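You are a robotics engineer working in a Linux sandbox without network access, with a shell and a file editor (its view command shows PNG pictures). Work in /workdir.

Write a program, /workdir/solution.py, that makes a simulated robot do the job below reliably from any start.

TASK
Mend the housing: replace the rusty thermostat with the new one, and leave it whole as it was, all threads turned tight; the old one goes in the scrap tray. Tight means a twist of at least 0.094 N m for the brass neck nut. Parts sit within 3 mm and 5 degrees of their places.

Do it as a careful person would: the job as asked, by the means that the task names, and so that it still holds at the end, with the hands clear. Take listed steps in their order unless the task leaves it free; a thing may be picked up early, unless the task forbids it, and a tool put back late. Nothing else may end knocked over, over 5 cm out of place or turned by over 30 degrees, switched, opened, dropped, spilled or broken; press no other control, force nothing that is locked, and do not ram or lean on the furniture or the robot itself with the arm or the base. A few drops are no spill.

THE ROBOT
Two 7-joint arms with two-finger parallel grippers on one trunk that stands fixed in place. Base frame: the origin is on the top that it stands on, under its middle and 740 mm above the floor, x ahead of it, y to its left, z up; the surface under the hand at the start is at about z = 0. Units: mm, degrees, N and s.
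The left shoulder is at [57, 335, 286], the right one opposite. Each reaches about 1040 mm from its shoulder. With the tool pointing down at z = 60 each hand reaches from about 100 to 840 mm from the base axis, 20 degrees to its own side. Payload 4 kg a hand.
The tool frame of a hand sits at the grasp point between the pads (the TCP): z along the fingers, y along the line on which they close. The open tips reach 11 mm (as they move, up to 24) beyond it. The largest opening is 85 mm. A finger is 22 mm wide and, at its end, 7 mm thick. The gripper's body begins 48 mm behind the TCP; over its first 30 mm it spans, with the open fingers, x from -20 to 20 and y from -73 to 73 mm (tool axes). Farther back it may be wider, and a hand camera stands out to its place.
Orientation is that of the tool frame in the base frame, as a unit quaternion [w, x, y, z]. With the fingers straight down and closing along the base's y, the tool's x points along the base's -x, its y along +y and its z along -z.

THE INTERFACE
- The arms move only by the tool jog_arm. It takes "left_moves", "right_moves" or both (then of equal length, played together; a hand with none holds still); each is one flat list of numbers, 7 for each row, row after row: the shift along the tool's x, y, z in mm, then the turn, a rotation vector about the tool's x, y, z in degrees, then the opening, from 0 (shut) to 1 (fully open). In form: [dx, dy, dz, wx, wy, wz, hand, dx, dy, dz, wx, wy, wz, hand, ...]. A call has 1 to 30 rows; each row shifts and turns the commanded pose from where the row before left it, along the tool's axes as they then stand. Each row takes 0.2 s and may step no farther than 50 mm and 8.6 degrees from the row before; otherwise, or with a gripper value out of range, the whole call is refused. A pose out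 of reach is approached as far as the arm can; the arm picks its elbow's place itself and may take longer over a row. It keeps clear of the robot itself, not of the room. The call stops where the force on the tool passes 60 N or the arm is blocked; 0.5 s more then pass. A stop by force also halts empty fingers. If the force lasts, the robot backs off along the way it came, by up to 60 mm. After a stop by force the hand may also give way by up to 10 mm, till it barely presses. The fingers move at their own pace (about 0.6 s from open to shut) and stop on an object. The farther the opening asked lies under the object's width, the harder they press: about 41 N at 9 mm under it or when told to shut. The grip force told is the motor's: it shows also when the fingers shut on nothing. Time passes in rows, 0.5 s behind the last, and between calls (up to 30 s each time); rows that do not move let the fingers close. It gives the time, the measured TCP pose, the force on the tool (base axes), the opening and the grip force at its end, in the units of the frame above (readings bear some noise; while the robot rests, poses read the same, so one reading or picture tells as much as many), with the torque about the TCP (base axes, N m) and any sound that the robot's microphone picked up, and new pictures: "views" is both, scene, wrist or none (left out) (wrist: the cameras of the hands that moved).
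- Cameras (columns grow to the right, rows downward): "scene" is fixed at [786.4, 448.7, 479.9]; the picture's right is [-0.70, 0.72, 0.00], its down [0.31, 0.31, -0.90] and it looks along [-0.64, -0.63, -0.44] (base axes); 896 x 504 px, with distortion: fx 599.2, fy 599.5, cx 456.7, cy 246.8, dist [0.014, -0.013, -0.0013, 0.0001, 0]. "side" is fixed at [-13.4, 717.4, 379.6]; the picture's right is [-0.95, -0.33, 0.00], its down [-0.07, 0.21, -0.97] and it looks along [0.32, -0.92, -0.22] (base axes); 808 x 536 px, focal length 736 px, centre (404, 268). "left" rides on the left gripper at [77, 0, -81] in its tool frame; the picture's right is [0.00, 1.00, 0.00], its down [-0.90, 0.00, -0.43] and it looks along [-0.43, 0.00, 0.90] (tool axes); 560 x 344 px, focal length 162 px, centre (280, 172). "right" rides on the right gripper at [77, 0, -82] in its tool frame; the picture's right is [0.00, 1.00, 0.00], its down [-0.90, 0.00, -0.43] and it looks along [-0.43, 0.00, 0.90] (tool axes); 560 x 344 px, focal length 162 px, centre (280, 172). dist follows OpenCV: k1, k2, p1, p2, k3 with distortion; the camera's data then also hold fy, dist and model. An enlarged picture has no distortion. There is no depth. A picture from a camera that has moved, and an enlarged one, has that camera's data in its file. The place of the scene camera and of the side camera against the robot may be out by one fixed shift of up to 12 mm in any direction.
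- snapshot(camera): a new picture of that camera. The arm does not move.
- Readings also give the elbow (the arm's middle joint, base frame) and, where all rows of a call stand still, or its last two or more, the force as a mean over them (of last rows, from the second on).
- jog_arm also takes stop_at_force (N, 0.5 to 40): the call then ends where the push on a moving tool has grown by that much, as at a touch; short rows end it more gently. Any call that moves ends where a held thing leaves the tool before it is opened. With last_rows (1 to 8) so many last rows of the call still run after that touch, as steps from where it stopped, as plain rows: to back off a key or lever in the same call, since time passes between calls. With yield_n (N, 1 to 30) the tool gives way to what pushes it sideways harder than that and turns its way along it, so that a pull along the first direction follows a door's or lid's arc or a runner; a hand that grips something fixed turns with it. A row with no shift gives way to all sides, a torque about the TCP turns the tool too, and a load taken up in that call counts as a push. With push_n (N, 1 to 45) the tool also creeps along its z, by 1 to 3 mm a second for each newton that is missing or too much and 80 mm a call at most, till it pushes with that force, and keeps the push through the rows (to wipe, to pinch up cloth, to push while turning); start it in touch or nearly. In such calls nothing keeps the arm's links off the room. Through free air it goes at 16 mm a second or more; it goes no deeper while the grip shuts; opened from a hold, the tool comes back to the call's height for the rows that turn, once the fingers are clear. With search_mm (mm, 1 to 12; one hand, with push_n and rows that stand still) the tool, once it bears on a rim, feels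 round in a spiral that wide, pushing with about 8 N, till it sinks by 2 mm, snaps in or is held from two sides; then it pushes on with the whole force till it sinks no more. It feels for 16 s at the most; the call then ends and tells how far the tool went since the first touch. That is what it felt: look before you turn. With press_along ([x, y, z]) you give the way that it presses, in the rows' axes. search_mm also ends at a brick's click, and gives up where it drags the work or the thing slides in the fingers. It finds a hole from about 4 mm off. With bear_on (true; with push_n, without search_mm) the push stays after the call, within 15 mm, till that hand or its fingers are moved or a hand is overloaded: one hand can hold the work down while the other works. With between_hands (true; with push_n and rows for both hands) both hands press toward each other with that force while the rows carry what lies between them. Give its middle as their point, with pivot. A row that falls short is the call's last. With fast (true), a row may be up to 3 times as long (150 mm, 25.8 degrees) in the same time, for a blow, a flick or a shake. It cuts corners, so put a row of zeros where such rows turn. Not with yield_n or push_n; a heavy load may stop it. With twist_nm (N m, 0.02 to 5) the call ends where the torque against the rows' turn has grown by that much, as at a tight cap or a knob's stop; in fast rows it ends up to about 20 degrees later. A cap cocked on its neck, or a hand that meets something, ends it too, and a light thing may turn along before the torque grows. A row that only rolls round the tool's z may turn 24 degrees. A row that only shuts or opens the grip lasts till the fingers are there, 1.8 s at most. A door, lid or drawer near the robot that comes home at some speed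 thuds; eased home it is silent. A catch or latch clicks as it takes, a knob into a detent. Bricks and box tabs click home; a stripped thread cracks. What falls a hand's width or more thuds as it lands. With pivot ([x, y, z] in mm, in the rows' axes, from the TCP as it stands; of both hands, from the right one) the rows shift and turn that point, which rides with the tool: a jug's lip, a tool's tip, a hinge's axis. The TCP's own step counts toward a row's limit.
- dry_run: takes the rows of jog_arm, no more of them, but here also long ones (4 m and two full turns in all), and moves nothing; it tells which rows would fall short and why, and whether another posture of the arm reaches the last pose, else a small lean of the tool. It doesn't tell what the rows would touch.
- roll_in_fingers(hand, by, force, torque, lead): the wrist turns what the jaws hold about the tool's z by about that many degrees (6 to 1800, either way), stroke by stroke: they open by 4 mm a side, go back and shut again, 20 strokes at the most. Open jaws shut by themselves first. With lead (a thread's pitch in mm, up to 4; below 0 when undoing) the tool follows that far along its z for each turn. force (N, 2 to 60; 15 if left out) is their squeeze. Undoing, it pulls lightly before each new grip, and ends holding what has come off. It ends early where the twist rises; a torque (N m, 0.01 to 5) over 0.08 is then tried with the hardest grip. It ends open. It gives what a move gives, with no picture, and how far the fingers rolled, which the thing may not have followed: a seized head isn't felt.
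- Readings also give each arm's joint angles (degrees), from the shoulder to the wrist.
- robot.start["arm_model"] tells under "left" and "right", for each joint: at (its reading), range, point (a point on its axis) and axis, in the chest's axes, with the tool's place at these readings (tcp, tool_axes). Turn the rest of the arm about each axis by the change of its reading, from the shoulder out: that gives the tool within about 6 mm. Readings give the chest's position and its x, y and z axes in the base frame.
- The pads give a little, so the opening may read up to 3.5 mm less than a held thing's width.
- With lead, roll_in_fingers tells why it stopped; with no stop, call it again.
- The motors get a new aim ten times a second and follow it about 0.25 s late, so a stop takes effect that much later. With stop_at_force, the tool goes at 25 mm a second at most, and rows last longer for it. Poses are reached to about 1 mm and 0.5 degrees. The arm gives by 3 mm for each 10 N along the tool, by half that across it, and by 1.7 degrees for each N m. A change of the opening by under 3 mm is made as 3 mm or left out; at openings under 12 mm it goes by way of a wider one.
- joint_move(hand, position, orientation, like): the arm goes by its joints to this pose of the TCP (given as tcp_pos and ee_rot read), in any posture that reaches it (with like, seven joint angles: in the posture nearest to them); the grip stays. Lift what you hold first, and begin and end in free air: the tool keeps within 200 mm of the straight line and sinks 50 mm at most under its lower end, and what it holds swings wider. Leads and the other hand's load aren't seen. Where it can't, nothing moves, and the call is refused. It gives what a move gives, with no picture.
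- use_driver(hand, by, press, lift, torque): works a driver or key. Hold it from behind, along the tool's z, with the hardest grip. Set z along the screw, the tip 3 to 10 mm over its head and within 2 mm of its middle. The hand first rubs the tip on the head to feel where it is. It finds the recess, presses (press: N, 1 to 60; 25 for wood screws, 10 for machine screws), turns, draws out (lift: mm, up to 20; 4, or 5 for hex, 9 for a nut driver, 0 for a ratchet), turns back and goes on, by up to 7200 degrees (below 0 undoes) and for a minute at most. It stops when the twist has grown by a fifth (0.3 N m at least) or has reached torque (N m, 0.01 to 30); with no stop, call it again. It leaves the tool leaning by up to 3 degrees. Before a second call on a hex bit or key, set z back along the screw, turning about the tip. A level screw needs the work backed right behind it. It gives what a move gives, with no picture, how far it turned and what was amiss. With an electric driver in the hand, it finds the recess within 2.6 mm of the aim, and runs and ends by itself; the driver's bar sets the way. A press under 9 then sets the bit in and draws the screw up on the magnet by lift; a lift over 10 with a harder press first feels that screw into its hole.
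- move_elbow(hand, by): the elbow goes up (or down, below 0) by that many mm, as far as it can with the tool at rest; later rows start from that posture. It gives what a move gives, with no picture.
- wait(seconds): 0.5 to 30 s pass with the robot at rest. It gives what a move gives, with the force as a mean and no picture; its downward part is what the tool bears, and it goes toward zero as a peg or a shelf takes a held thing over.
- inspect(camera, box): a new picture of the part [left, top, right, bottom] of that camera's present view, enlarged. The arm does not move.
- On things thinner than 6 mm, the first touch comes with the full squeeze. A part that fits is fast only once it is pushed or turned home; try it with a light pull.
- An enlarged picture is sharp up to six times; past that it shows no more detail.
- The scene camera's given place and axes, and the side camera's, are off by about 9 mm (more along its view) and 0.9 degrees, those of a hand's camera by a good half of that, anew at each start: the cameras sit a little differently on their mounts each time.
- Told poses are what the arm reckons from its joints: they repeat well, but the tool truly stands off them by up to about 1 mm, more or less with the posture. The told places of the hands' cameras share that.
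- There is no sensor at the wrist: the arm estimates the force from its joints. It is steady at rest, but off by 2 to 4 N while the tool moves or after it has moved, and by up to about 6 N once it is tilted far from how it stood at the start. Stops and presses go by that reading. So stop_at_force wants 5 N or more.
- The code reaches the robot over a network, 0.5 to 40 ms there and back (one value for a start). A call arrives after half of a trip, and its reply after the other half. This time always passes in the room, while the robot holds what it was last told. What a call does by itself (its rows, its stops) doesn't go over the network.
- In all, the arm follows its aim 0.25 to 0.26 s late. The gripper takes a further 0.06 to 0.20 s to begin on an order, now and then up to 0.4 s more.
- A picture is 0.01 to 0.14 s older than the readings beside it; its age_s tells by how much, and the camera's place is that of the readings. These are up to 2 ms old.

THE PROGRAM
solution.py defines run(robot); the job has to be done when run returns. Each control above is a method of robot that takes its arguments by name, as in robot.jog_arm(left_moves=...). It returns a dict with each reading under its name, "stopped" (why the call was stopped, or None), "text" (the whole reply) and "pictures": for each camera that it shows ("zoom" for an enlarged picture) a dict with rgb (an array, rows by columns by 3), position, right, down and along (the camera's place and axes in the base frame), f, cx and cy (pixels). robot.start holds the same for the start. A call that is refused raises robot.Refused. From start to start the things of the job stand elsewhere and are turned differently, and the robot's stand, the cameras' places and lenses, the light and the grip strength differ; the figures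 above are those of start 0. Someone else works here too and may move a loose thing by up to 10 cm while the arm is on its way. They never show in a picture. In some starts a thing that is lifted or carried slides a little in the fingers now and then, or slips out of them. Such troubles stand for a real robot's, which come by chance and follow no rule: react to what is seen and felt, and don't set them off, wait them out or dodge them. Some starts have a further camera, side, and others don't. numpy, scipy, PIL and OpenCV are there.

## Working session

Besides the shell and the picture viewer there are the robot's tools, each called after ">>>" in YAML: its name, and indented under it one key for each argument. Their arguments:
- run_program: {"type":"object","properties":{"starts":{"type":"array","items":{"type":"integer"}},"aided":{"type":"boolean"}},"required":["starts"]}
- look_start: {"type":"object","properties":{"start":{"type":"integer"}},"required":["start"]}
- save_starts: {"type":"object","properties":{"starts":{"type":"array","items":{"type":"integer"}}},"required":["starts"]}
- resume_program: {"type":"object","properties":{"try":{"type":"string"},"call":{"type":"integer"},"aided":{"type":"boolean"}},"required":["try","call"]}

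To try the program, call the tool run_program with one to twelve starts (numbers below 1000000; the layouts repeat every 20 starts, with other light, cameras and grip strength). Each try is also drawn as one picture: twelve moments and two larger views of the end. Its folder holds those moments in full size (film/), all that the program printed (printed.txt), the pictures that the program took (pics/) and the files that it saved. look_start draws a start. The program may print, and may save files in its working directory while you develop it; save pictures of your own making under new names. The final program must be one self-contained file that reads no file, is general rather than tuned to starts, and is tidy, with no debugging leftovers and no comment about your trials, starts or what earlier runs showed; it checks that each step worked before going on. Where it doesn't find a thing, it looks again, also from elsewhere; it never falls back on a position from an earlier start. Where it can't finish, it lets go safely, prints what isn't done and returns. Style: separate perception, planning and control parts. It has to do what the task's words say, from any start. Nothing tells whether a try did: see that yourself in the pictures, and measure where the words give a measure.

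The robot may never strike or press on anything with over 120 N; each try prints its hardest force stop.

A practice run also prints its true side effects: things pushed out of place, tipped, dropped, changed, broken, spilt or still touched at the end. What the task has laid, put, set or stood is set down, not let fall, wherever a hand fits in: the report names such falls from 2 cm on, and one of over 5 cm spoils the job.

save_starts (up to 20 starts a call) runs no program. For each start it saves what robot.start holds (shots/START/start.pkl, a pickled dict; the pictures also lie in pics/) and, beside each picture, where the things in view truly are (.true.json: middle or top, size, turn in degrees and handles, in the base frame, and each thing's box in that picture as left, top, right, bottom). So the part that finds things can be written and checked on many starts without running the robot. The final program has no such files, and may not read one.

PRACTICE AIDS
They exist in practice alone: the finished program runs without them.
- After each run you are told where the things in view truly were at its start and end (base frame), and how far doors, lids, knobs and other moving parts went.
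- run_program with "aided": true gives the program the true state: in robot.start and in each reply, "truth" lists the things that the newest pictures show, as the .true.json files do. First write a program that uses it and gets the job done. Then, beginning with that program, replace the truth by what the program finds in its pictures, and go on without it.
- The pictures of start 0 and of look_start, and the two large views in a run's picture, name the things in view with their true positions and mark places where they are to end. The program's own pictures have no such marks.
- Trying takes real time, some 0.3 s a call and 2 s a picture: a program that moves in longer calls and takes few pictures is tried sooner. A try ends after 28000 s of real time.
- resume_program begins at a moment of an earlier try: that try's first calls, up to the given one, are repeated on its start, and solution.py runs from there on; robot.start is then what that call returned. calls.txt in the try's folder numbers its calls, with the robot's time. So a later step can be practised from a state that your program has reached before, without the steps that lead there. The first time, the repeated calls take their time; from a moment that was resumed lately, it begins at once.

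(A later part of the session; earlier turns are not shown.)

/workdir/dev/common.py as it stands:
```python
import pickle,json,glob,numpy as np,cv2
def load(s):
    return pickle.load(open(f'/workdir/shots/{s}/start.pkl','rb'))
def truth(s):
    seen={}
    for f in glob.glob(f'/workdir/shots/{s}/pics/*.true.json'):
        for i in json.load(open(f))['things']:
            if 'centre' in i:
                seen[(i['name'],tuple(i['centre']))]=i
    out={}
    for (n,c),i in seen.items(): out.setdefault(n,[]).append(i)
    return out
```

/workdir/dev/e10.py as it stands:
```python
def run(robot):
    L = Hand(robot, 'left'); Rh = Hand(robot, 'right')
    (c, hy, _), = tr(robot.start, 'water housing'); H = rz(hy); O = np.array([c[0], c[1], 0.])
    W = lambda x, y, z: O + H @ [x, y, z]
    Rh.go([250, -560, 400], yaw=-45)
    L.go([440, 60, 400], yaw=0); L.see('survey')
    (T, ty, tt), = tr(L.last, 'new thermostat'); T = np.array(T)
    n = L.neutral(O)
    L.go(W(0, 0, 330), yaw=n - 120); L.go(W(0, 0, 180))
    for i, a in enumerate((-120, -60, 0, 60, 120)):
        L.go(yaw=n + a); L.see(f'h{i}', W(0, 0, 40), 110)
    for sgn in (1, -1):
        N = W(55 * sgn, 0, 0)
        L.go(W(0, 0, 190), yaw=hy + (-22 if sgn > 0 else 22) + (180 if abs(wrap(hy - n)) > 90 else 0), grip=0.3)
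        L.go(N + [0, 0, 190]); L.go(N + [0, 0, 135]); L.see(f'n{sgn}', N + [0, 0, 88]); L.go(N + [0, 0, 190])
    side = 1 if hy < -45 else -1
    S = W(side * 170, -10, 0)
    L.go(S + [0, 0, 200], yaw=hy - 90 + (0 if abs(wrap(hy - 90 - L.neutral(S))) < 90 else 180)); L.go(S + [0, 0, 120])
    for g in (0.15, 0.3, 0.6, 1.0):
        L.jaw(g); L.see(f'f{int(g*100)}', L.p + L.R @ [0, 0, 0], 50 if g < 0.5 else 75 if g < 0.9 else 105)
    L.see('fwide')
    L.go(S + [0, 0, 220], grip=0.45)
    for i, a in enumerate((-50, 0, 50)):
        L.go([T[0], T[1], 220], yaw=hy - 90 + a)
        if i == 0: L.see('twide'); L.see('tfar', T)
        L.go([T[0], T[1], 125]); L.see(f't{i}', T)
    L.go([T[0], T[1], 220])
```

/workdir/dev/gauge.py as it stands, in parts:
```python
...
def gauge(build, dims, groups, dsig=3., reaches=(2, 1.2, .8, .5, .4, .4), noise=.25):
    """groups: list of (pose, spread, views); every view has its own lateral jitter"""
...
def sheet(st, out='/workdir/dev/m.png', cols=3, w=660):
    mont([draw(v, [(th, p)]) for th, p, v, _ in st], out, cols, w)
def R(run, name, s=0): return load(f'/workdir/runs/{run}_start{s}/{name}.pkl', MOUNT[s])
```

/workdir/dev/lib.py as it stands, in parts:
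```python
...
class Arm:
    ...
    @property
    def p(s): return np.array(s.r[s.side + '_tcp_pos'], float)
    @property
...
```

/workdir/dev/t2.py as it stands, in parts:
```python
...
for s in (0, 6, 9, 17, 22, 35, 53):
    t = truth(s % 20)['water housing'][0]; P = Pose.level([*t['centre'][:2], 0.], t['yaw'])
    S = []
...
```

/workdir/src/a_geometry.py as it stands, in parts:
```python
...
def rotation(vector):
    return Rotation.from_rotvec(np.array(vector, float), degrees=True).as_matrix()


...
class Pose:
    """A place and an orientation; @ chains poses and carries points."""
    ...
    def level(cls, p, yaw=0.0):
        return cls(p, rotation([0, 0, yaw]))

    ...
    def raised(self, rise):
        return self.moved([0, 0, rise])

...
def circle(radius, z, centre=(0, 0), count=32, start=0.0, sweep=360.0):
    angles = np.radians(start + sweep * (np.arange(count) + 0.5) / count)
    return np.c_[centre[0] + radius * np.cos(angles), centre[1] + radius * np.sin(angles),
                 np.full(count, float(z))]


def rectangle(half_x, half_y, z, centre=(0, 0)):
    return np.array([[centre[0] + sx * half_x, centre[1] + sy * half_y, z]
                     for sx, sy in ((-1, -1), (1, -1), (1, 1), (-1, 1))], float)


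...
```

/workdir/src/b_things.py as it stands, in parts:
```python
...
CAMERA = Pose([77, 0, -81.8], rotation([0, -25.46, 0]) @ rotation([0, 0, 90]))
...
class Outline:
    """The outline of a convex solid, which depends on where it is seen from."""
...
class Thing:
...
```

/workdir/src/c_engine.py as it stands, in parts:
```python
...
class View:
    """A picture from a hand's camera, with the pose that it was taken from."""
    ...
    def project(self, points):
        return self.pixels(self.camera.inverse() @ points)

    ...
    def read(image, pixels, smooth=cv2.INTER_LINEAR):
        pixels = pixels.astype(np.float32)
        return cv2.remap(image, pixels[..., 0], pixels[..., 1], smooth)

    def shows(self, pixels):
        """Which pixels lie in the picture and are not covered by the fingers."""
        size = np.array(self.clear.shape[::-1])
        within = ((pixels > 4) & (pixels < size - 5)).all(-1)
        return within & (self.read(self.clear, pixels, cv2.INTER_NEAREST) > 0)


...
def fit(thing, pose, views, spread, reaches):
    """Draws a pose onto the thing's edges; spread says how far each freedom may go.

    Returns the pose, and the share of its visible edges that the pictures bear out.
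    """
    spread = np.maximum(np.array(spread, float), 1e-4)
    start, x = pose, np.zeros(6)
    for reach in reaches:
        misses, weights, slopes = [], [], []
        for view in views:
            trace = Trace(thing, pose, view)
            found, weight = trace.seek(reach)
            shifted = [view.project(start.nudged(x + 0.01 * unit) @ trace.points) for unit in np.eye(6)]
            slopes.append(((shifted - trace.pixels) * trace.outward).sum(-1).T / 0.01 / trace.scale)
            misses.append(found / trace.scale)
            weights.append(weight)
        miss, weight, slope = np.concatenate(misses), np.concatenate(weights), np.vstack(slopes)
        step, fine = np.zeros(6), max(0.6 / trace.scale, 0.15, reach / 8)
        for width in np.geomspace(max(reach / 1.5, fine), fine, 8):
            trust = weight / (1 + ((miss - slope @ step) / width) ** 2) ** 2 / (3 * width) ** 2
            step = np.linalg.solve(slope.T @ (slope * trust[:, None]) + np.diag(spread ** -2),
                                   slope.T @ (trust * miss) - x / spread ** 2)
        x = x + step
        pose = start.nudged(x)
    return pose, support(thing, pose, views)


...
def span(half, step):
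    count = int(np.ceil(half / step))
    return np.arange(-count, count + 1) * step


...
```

View /workdir/dev/m.png

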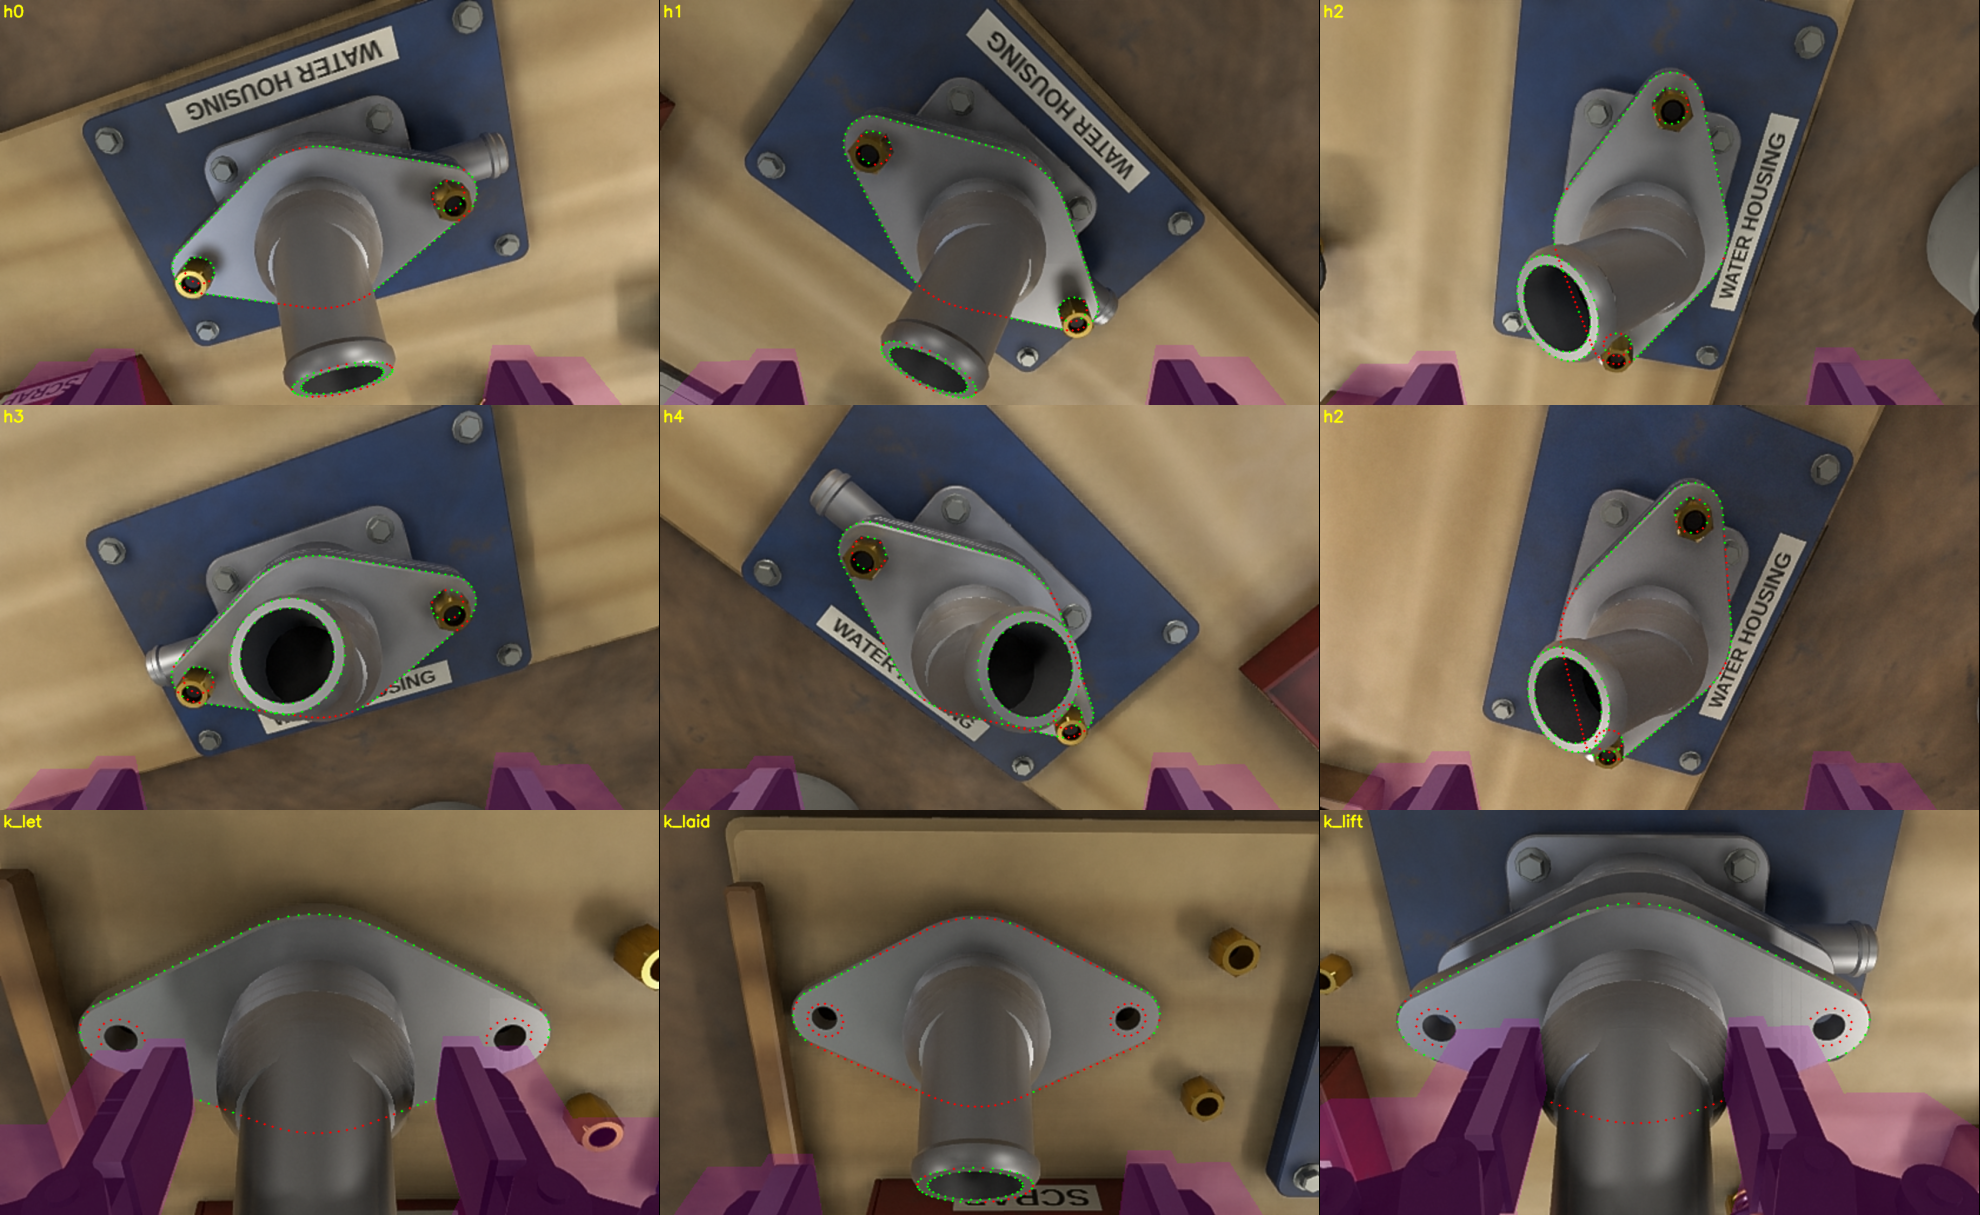

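```bash
cd /workdir; cat > dev/t6.py <<'EOF'
exec(open('/workdir/dev/gauge.py').read())
def hull(P): return P[cv2.convexHull(P[:, :2].astype(np.float32), returnPoints=False)[:, 0]]
def flange(R, r, z): return hull(np.vstack([circle(R, z, count=48)] + [circle(r, z, (x, 0), 24) for x in (-55, 55)]))
def b(R, r, z1, my, mz, lean, mi, br, bz, bz2, bo, boz, hr=None, hz=0):
    M = Pose([0, my, mz], rotation([-lean, 0, 0]))
    E = [Rim(flange(R, r, z1), ANY, 120)] + ([Rim(circle(hr, hz, (x, 0)), DARK, 20) for x in (-55, 55)] if hr else [])
    E += [Rim(M @ circle(mi, 0), DARK, 30, M.R[:, 2]), Outline([M @ circle(16.5, 0), M @ circle(br, bz), M @ circle(br, bz2)], ANY, 50), Outline([circle(bo, 0), circle(bo, boz)], ANY, 50)]
    return Thing(E)
G = [(HP[s].raised(75), [1, 1, 0, 0, 0, 1], [R('011', n, s) for n in 'h0 h1 h2 h3 h4'.split()]) for s in (0, 6, 22)]
D = dict(R=36.7, r=11.8, z1=-.5, my=25.2, mz=63.9, lean=35, mi=13.6, br=18.3, bz=-3, bz2=-5, bo=24, boz=20)
st = gauge(b, D, G, reaches=(2, 2, 1.2, .8, .5, .4, .4), dsig=3)
G = [(Pose.level([207, -206, 22], -90), [2, 2, 0, 0, 0, 1], [R('013', n) for n in ('k_let', 'k_laid')])]
for run, n, z in (('013', 'k_lift', 95), ('013', 'k_lift2', 118), ('014', 'n_above', 101)): G.append((HP[0].raised(z), [2, 2, 2, 0, 0, 1], [R(run, n)]))
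st2 = gauge(b, dict(D, hr=4.7, hz=0), G, reaches=(3, 2, 2, 1.2, .8, .5, .4, .4), dsig=1)
sheet([st[i] for i in (0, 2, 3, 9)] + st2)
print('nut')
def nut(af, ch, ro, ri, top):
    return Thing([Outline([circle(af / np.sqrt(3), z, count=6) for z in (ch - 6.5, top - ch)] + [circle(ro, z, count=18) for z in (-6.5, top)], BRASS, 60), Rim(circle(ro, top), ANY, 30), Rim(circle(ri, top), DARK, 30)])
G = [(HP[s] @ Pose([55 * k, 0, 81.5]), [1, 1, 0, 0, 0, 3], [R('011', f'n{k}', s)] + [R('011', f'h{i}', s) for i in (0, 4)]) for s in (0, 6, 9, 22, 35) for k in (1, -1)]
G.append((Pose.level([242, -117, 18.5], -30), [1, 1, 0, 0, 0, 3], [R('015', n) for n in ('b_over', 'b_down')]))
st = gauge(nut, dict(af=13, ch=.8, ro=6.3, ri=4, top=6.5), G, reaches=(1.2, 1, .8, .5, .4, .4), dsig=1)
sheet(st[:24:3] + st[-2:], '/workdir/dev/m2.png', 4, 490)
print('tray')
def tray(hx, hy, z, w): return Thing([Outline([rectangle(hx, hy, k) for k in (12, z)], RED, 120), Rim(rectangle(hx - w, hy - w, z), ANY, 60)])
G = [(Pose.level([340, -185, 0], -90), [1, 1, 0, 0, 0, 1], [R('014', n) for n in ('o_laid', 'o_tray_wide')] + [R('011', 'survey')])]
st = gauge(tray, dict(hx=65, hy=55, z=40, w=4), G, dsig=1)
EOF
python3 dev/t6.py
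```

```text
R=36.91(0.03)  r=11.92(0.03)  z1=-1.02(0.12)  my=25.19(0.03)  mz=63.88(0.08)  lean=35.21(0.11)  mi=13.59(0.02)  br=18.41(0.03)  bz=-3.17(0.11)  bz2=-6.06(0.05)  bo=24.89(0.03)  boz=21.18(0.17)
support [0.7  0.69 0.7  0.67 0.68 0.64 0.7  0.68 0.73 0.66 0.64 0.68 0.71 0.71 0.71]
poses [[-0.3   0.42  0.   -0.   -0.    0.03]
 [-0.11  0.09  0.    0.   -0.   -0.07]
 [-0.08  0.28 -0.    0.    0.    0.03]]
R=36.89(0.05)  r=11.91(0.05)  z1=-0.51(0.15)  my=25.71(0.57)  mz=64.19(0.72)  lean=35.08(0.33)  mi=13.52(0.14)  br=18.75(0.22)  bz=-3.08(0.48)  bz2=-5.74(0.18)  bo=24.94(0.06)  boz=19.75(0.25)  hr=4.52(0.03)  hz=0.39(0.14)
support [0.65 0.74 0.68 0.67 0.69]
poses [[-0.64 -0.62  0.   -0.   -0.   -0.22]
 [ 0.55  0.66 -0.55  0.   -0.    0.07]
 [ 0.6   0.84 -0.52  0.   -0.    0.14]
 [ 0.89  1.76 -0.15 -0.   -0.    0.11]]
nut
af=12.92(0.03)  ch=1.28(0.08)  ro=6.26(0.01)  ri=4.24(0.01)  top=6.59(0.06)
support [0.91 0.95 0.82 0.93 0.92 0.86 0.92 0.98 0.69 0.93 0.92 0.86 0.88 0.89 0.82 0.93 0.88 0.86 0.89 0.96 0.76 0.9  0.95 0.83 0.9  0.95 0.84 0.9  0.92 0.82 0.99 0.89]
poses [[-0.34  0.52 -0.    0.   -0.   -0.28]
 [-0.04  0.26 -0.   -0.   -0.    0.21]
 [-0.3   0.04 -0.    0.    0.   -0.3 ]
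 [-0.    0.09  0.   -0.   -0.    0.51]
 [-0.42 -0.01  0.    0.   -0.   -0.11]
 [-0.2   0.    0.   -0.    0.    0.46]
 [-0.22  0.3  -0.    0.    0.   -0.04]
 [ 0.03  0.25  0.    0.    0.    0.4 ]
 [-0.25  0.06  0.    0.    0.   -0.57]
 [-0.22 -0.03  0.    0.   -0.    0.24]
 [-1.29  0.48  0.   -0.    0.   -0.57]]
tray
hx=64.73(0.14)  hy=54.56(0.12)  z=40.37(0.39)  w=2.99(0.05)
support [0.82 0.68 0.65]
poses [[ 0.1  -0.53  0.   -0.   -0.   -0.4 ]]
```

View /workdir/dev/m.png

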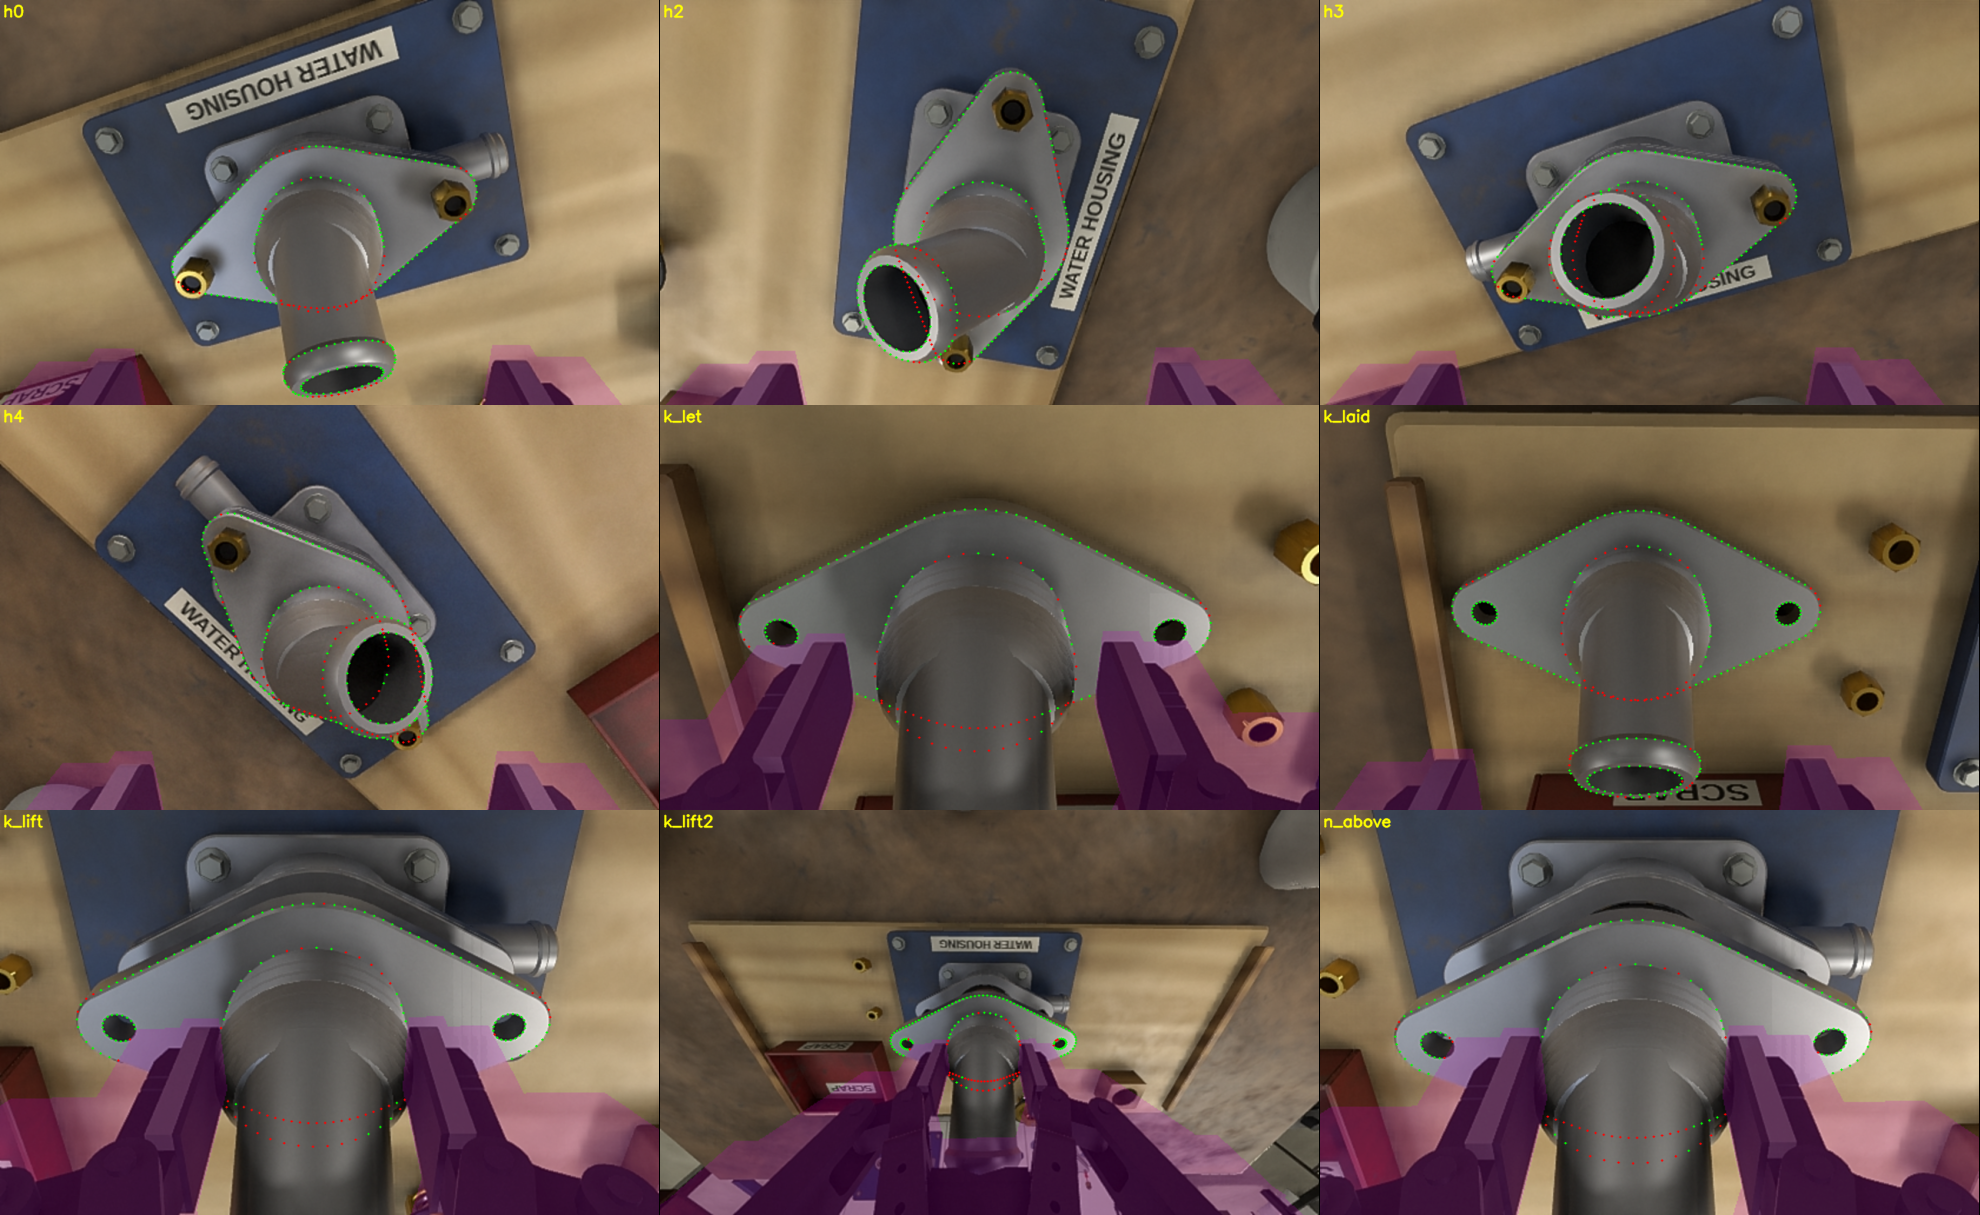

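View /workdir/dev/m2.png

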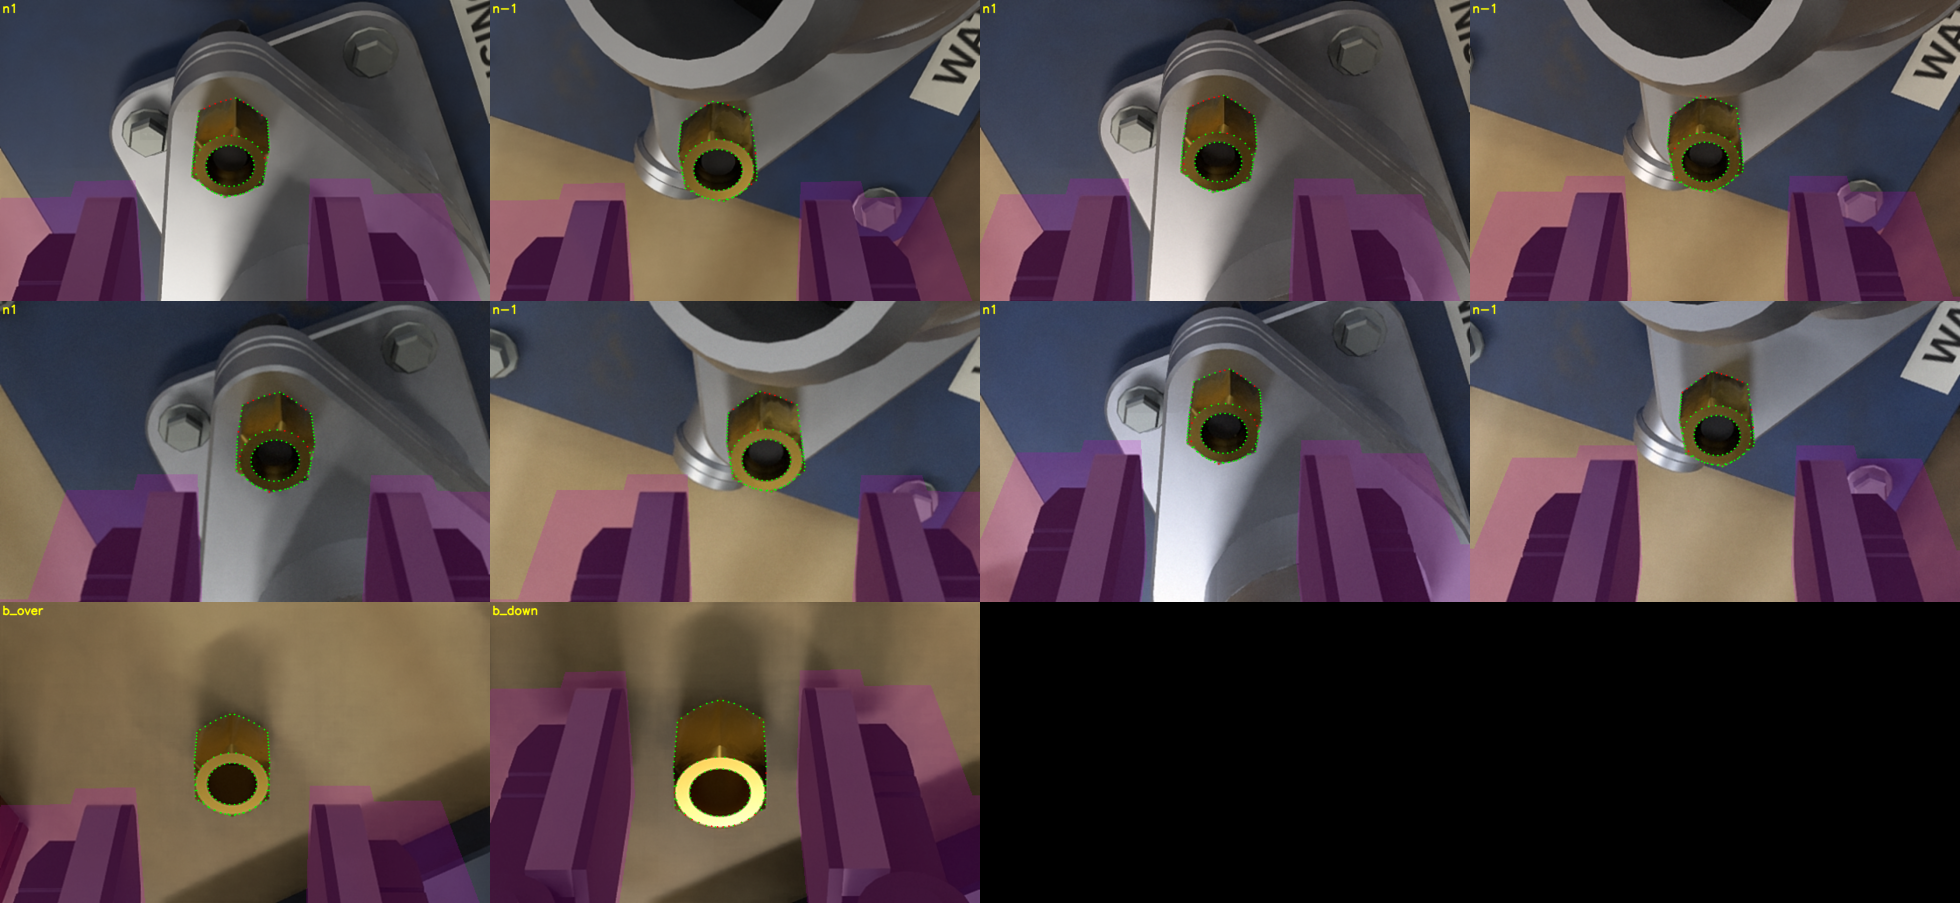

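```bash
cd /workdir
cat > dev/t7.py <<'EOF'
exec(open('/workdir/dev/gauge.py').read())
import common
def chroma(c): c = np.log(c + 8.); return np.stack([c[..., 0] - c[..., 1], c[..., 1] - c[..., 2], c.mean(-1)], -1)
for s in range(20):
    st = common.load(s); T = truth(s); t = T['water housing'][0]; H = Pose.level([*t['centre'][:2], 0], t['yaw'])
    for side in ('left', 'right'):
        q = st[side + '_ee_rot']; tool = Pose(st[side + '_tcp_pos'], Rotation.from_quat([*q[1:], q[0]]).as_matrix())
        v = View(st['pictures'][side], tool, CAMERA, 85)
        def col(P):
            px = v.project(P)[None]; ok = v.shows(px)[0]
            return chroma(np.median(v.read(v.rgb, px)[0][ok], 0)) if ok.sum() > 3 else np.full(3, np.nan)
        wood = col(H @ box(span(280, 20), [20, 50, 90, 200], [12]))
        out = [wood] + [col(P) - wood for P in (H @ box([-80, 80], span(40, 10), [23]), H @ box(span(25, 10) + 205, span(25, 10) + 115, [16]), circle(12, 45, T['new thermostat'][0]['centre']), H @ box([-35, -30, 30, 35], [-5, 0, 5], [75]), H @ box([-360, 360], span(80, 20), [0]))]
        print(s, side[0], *out)
EOF
python3 dev/t7.py
```

```text
0 l [0.15 0.28 4.84] [-0.25 -0.5  -0.7 ] [ 0.44 -0.26 -0.53] [ 0.01  0.33 -0.19] [-0.12 -0.26 -0.11] [ 0.02 -0.06 -0.36]
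0 r [0.15 0.27 4.82] [-0.26 -0.55 -0.59] [ 0.57 -0.31 -0.62] [ 0.06  0.53 -0.11] [-0.15 -0.29 -0.27] [-0.   -0.06 -0.28]
1 l [0.08 0.24 4.9 ] [-0.29 -0.47 -0.63] [ 0.43 -0.29 -0.48] [ 0.09  0.51 -0.79] [-0.16 -0.31 -0.31] [ 0.   -0.09 -0.33]
1 r [0.08 0.27 4.86] [-0.31 -0.56 -0.73] [ 0.5  -0.29 -0.7 ] [ 0.06  0.44 -0.08] [-0.14 -0.3  -0.29] [ 0.01 -0.1  -0.32]
2 l [0.18 0.31 4.76] [-0.25 -0.43 -0.67] [ 0.35 -0.29 -0.45] [ 0.05  0.42 -0.56] [-0.15 -0.28 -0.14] [ 0.02 -0.05 -0.33]
2 r [0.17 0.28 4.67] [-0.22 -0.56 -0.67] [ 0.56 -0.3  -0.65] [ 0.05  0.46 -0.21] [-0.13 -0.25 -0.37] [ 0.02 -0.02 -0.35]
3 l [0.11 0.24 4.93] [-0.22 -0.5  -0.61] [ 0.4  -0.3  -0.51] [ 0.11  0.54 -0.87] [-0.15 -0.31 -0.23] [ 0.02 -0.1  -0.3 ]
3 r [0.12 0.27 5.01] [-0.28 -0.59 -0.57] [ 0.63 -0.3  -0.69] [ 0.12  0.46 -0.47] [-0.14 -0.33 -0.03] [ 0.03 -0.11 -0.33]
4 l [0.09 0.18 4.99] [-0.26 -0.41 -0.63] [ 0.33 -0.25 -0.43] [ 0.08  0.38 -0.84] [-0.04 -0.16 -0.43] [ 0.02 -0.07 -0.37]
4 r [0.13 0.26 4.88] [-0.29 -0.53 -0.69] [ 0.57 -0.3  -0.67] [ 0.05  0.41 -0.14] [-0.14 -0.31 -0.3 ] [ 0.01 -0.11 -0.32]
5 l [0.14 0.29 5.02] [-0.21 -0.37 -0.45] [ 0.37 -0.27 -0.51] [ 0.08  0.49 -0.59] [-0.13 -0.29 -0.03] [ 0.02 -0.11 -0.49]
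5 r [0.13 0.28 5.01] [-0.22 -0.47 -0.58] [ 0.31 -0.26 -0.47] [ 0.14  0.48 -0.7 ] [-0.14 -0.32 -0.21] [ 0.01 -0.09 -0.37]
6 l [0.18 0.3  4.91] [-0.3  -0.52 -0.72] [ 0.33 -0.26 -0.41] [ 0.06  0.59 -0.33] [-0.15 -0.3  -0.21] [ 0.02 -0.09 -0.38]
6 r [0.12 0.3  4.78] [-0.23 -0.53 -0.62] [ 0.65 -0.31 -0.69] [ 0.13  0.33 -0.79] [-0.14 -0.33 -0.36] [ 0.02 -0.12 -0.33]
7 l [0.11 0.28 4.96] [-0.28 -0.53 -0.61] [ 0.46 -0.3  -0.49] [ 0.07  0.44 -0.81] [-0.14 -0.33 -0.37] [ 0.01 -0.12 -0.29]
7 r [0.15 0.31 5.02] [-0.26 -0.55 -0.65] [ 0.63 -0.3  -0.71] [ 0.09  0.56 -0.67] [nan nan nan] [-0.   -0.13 -0.29]
8 l [0.17 0.23 4.95] [-0.27 -0.42 -0.59] [ 0.42 -0.25 -0.5 ] [ 0.07  0.57 -0.87] [-0.16 -0.26 -0.77] [ 0.   -0.07 -0.35]
8 r [0.19 0.26 4.86] [-0.27 -0.5  -0.63] [ 0.56 -0.29 -0.6 ] [ 0.06  0.37 -0.38] [-0.16 -0.27 -0.47] [ 0.01 -0.1  -0.32]
9 l [0.13 0.28 4.8 ] [-0.25 -0.52 -0.49] [ 0.45 -0.27 -0.59] [ 0.08  0.53 -0.58] [-0.14 -0.3  -0.42] [ 0.01 -0.11 -0.45]
9 r [0.11 0.3  5.  ] [-0.27 -0.51 -0.63] [nan nan nan] [ 0.11  0.58 -0.85] [-0.13 -0.29 -0.26] [ 0.02 -0.09 -0.43]
10 l [0.15 0.28 4.82] [-0.25 -0.46 -0.46] [ 0.33 -0.27 -0.43] [ 0.08  0.53 -0.79] [-0.15 -0.3  -0.04] [nan nan nan]
10 r [0.1  0.22 5.08] [-0.26 -0.5  -0.59] [ 0.53 -0.25 -0.58] [ 0.16  0.68 -1.01] [-0.14 -0.27 -0.2 ] [ 0.02 -0.07 -0.36]
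11 l [0.16 0.29 4.92] [-0.26 -0.5  -0.66] [ 0.4  -0.27 -0.44] [ 0.07  0.57 -0.92] [nan nan nan] [ 0.01 -0.12 -0.39]
11 r [0.18 0.28 4.29] [-0.28 -0.55 -0.7 ] [ 0.6  -0.29 -0.58] [0.02 0.42 0.05] [-0.16 -0.28 -0.27] [ 0.   -0.1  -0.28]
12 l [0.11 0.26 4.7 ] [-0.29 -0.45 -0.69] [ 0.44 -0.3  -0.49] [ 0.1   0.63 -0.73] [-0.14 -0.3  -0.07] [ 0.02 -0.1  -0.3 ]
12 r [0.17 0.32 4.79] [-0.28 -0.56 -0.61] [ 0.63 -0.32 -0.62] [-0.08 -0.09  0.35] [-0.15 -0.31 -0.25] [ 0.   -0.11 -0.25]
13 l [0.15 0.26 4.71] [-0.29 -0.52 -0.64] [ 0.43 -0.27 -0.57] [ 0.14  0.73 -1.02] [-0.15 -0.31 -0.67] [ 0.  -0.1 -0.3]
13 r [0.1  0.22 4.74] [-0.27 -0.51 -0.7 ] [ 0.65 -0.25 -0.83] [ 0.06  0.23 -0.26] [-0.13 -0.29 -0.21] [ 0.05 -0.05 -0.46]
14 l [0.11 0.25 5.01] [-0.22 -0.42 -0.4 ] [ 0.41 -0.24 -0.55] [ 0.06  0.37 -0.33] [-0.14 -0.29 -0.44] [ 0.02 -0.1  -0.46]
14 r [0.12 0.27 5.04] [-0.23 -0.51 -0.63] [ 0.51 -0.28 -0.64] [ 0.11  0.53 -0.87] [-0.1  -0.27 -0.31] [ 0.04 -0.09 -0.41]
15 l [0.15 0.3  4.81] [-0.27 -0.5  -0.61] [ 0.35 -0.28 -0.39] [ 0.09  0.55 -0.85] [-0.15 -0.31 -0.2 ] [ 0.   -0.11 -0.33]
15 r [0.15 0.31 4.9 ] [-0.26 -0.54 -0.67] [ 0.63 -0.29 -0.69] [ 0.07  0.47 -0.33] [-0.14 -0.31 -0.82] [ 0.01 -0.1  -0.28]
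16 l [0.16 0.29 4.92] [-0.23 -0.53 -0.65] [ 0.41 -0.26 -0.44] [ 0.13  0.62 -0.97] [-0.12 -0.28 -0.29] [ 0.02 -0.1  -0.33]
16 r [0.15 0.28 4.93] [-0.32 -0.58 -0.62] [ 0.52 -0.31 -0.56] [ 0.05  0.13 -0.22] [-0.16 -0.3  -0.19] [ 0.01 -0.08 -0.23]
17 l [0.1  0.24 5.03] [-0.24 -0.49 -0.65] [ 0.33 -0.26 -0.49] [ 0.11  0.6  -0.86] [-0.15 -0.3  -0.27] [ 0.01 -0.08 -0.3 ]
17 r [0.13 0.26 5.01] [-0.26 -0.53 -0.61] [ 0.56 -0.29 -0.59] [-0.09 -0.12  0.31] [-0.14 -0.3  -0.3 ] [ 0.01 -0.11 -0.29]
18 l [0.15 0.31 4.71] [-0.3  -0.5  -0.64] [ 0.42 -0.27 -0.49] [ 0.06  0.52 -0.62] [-0.16 -0.32 -0.32] [-0.   -0.13 -0.28]
18 r [0.15 0.34 4.84] [-0.31 -0.55 -0.7 ] [ 0.69 -0.26 -0.78] [ 0.16  0.7  -0.7 ] [-0.13 -0.28 -0.21] [ 0.   -0.12 -0.31]
19 l [0.16 0.28 4.8 ] [-0.23 -0.44 -0.47] [ 0.47 -0.29 -0.54] [ 0.09  0.48 -0.71] [-0.14 -0.3  -0.36] [-0.   -0.11 -0.36]
19 r [0.15 0.26 4.85] [-0.24 -0.5  -0.65] [ 0.34 -0.25 -0.6 ] [ 0.04  0.52 -0.58] [-0.15 -0.28 -0.11] [ 0.01 -0.08 -0.4 ]
```

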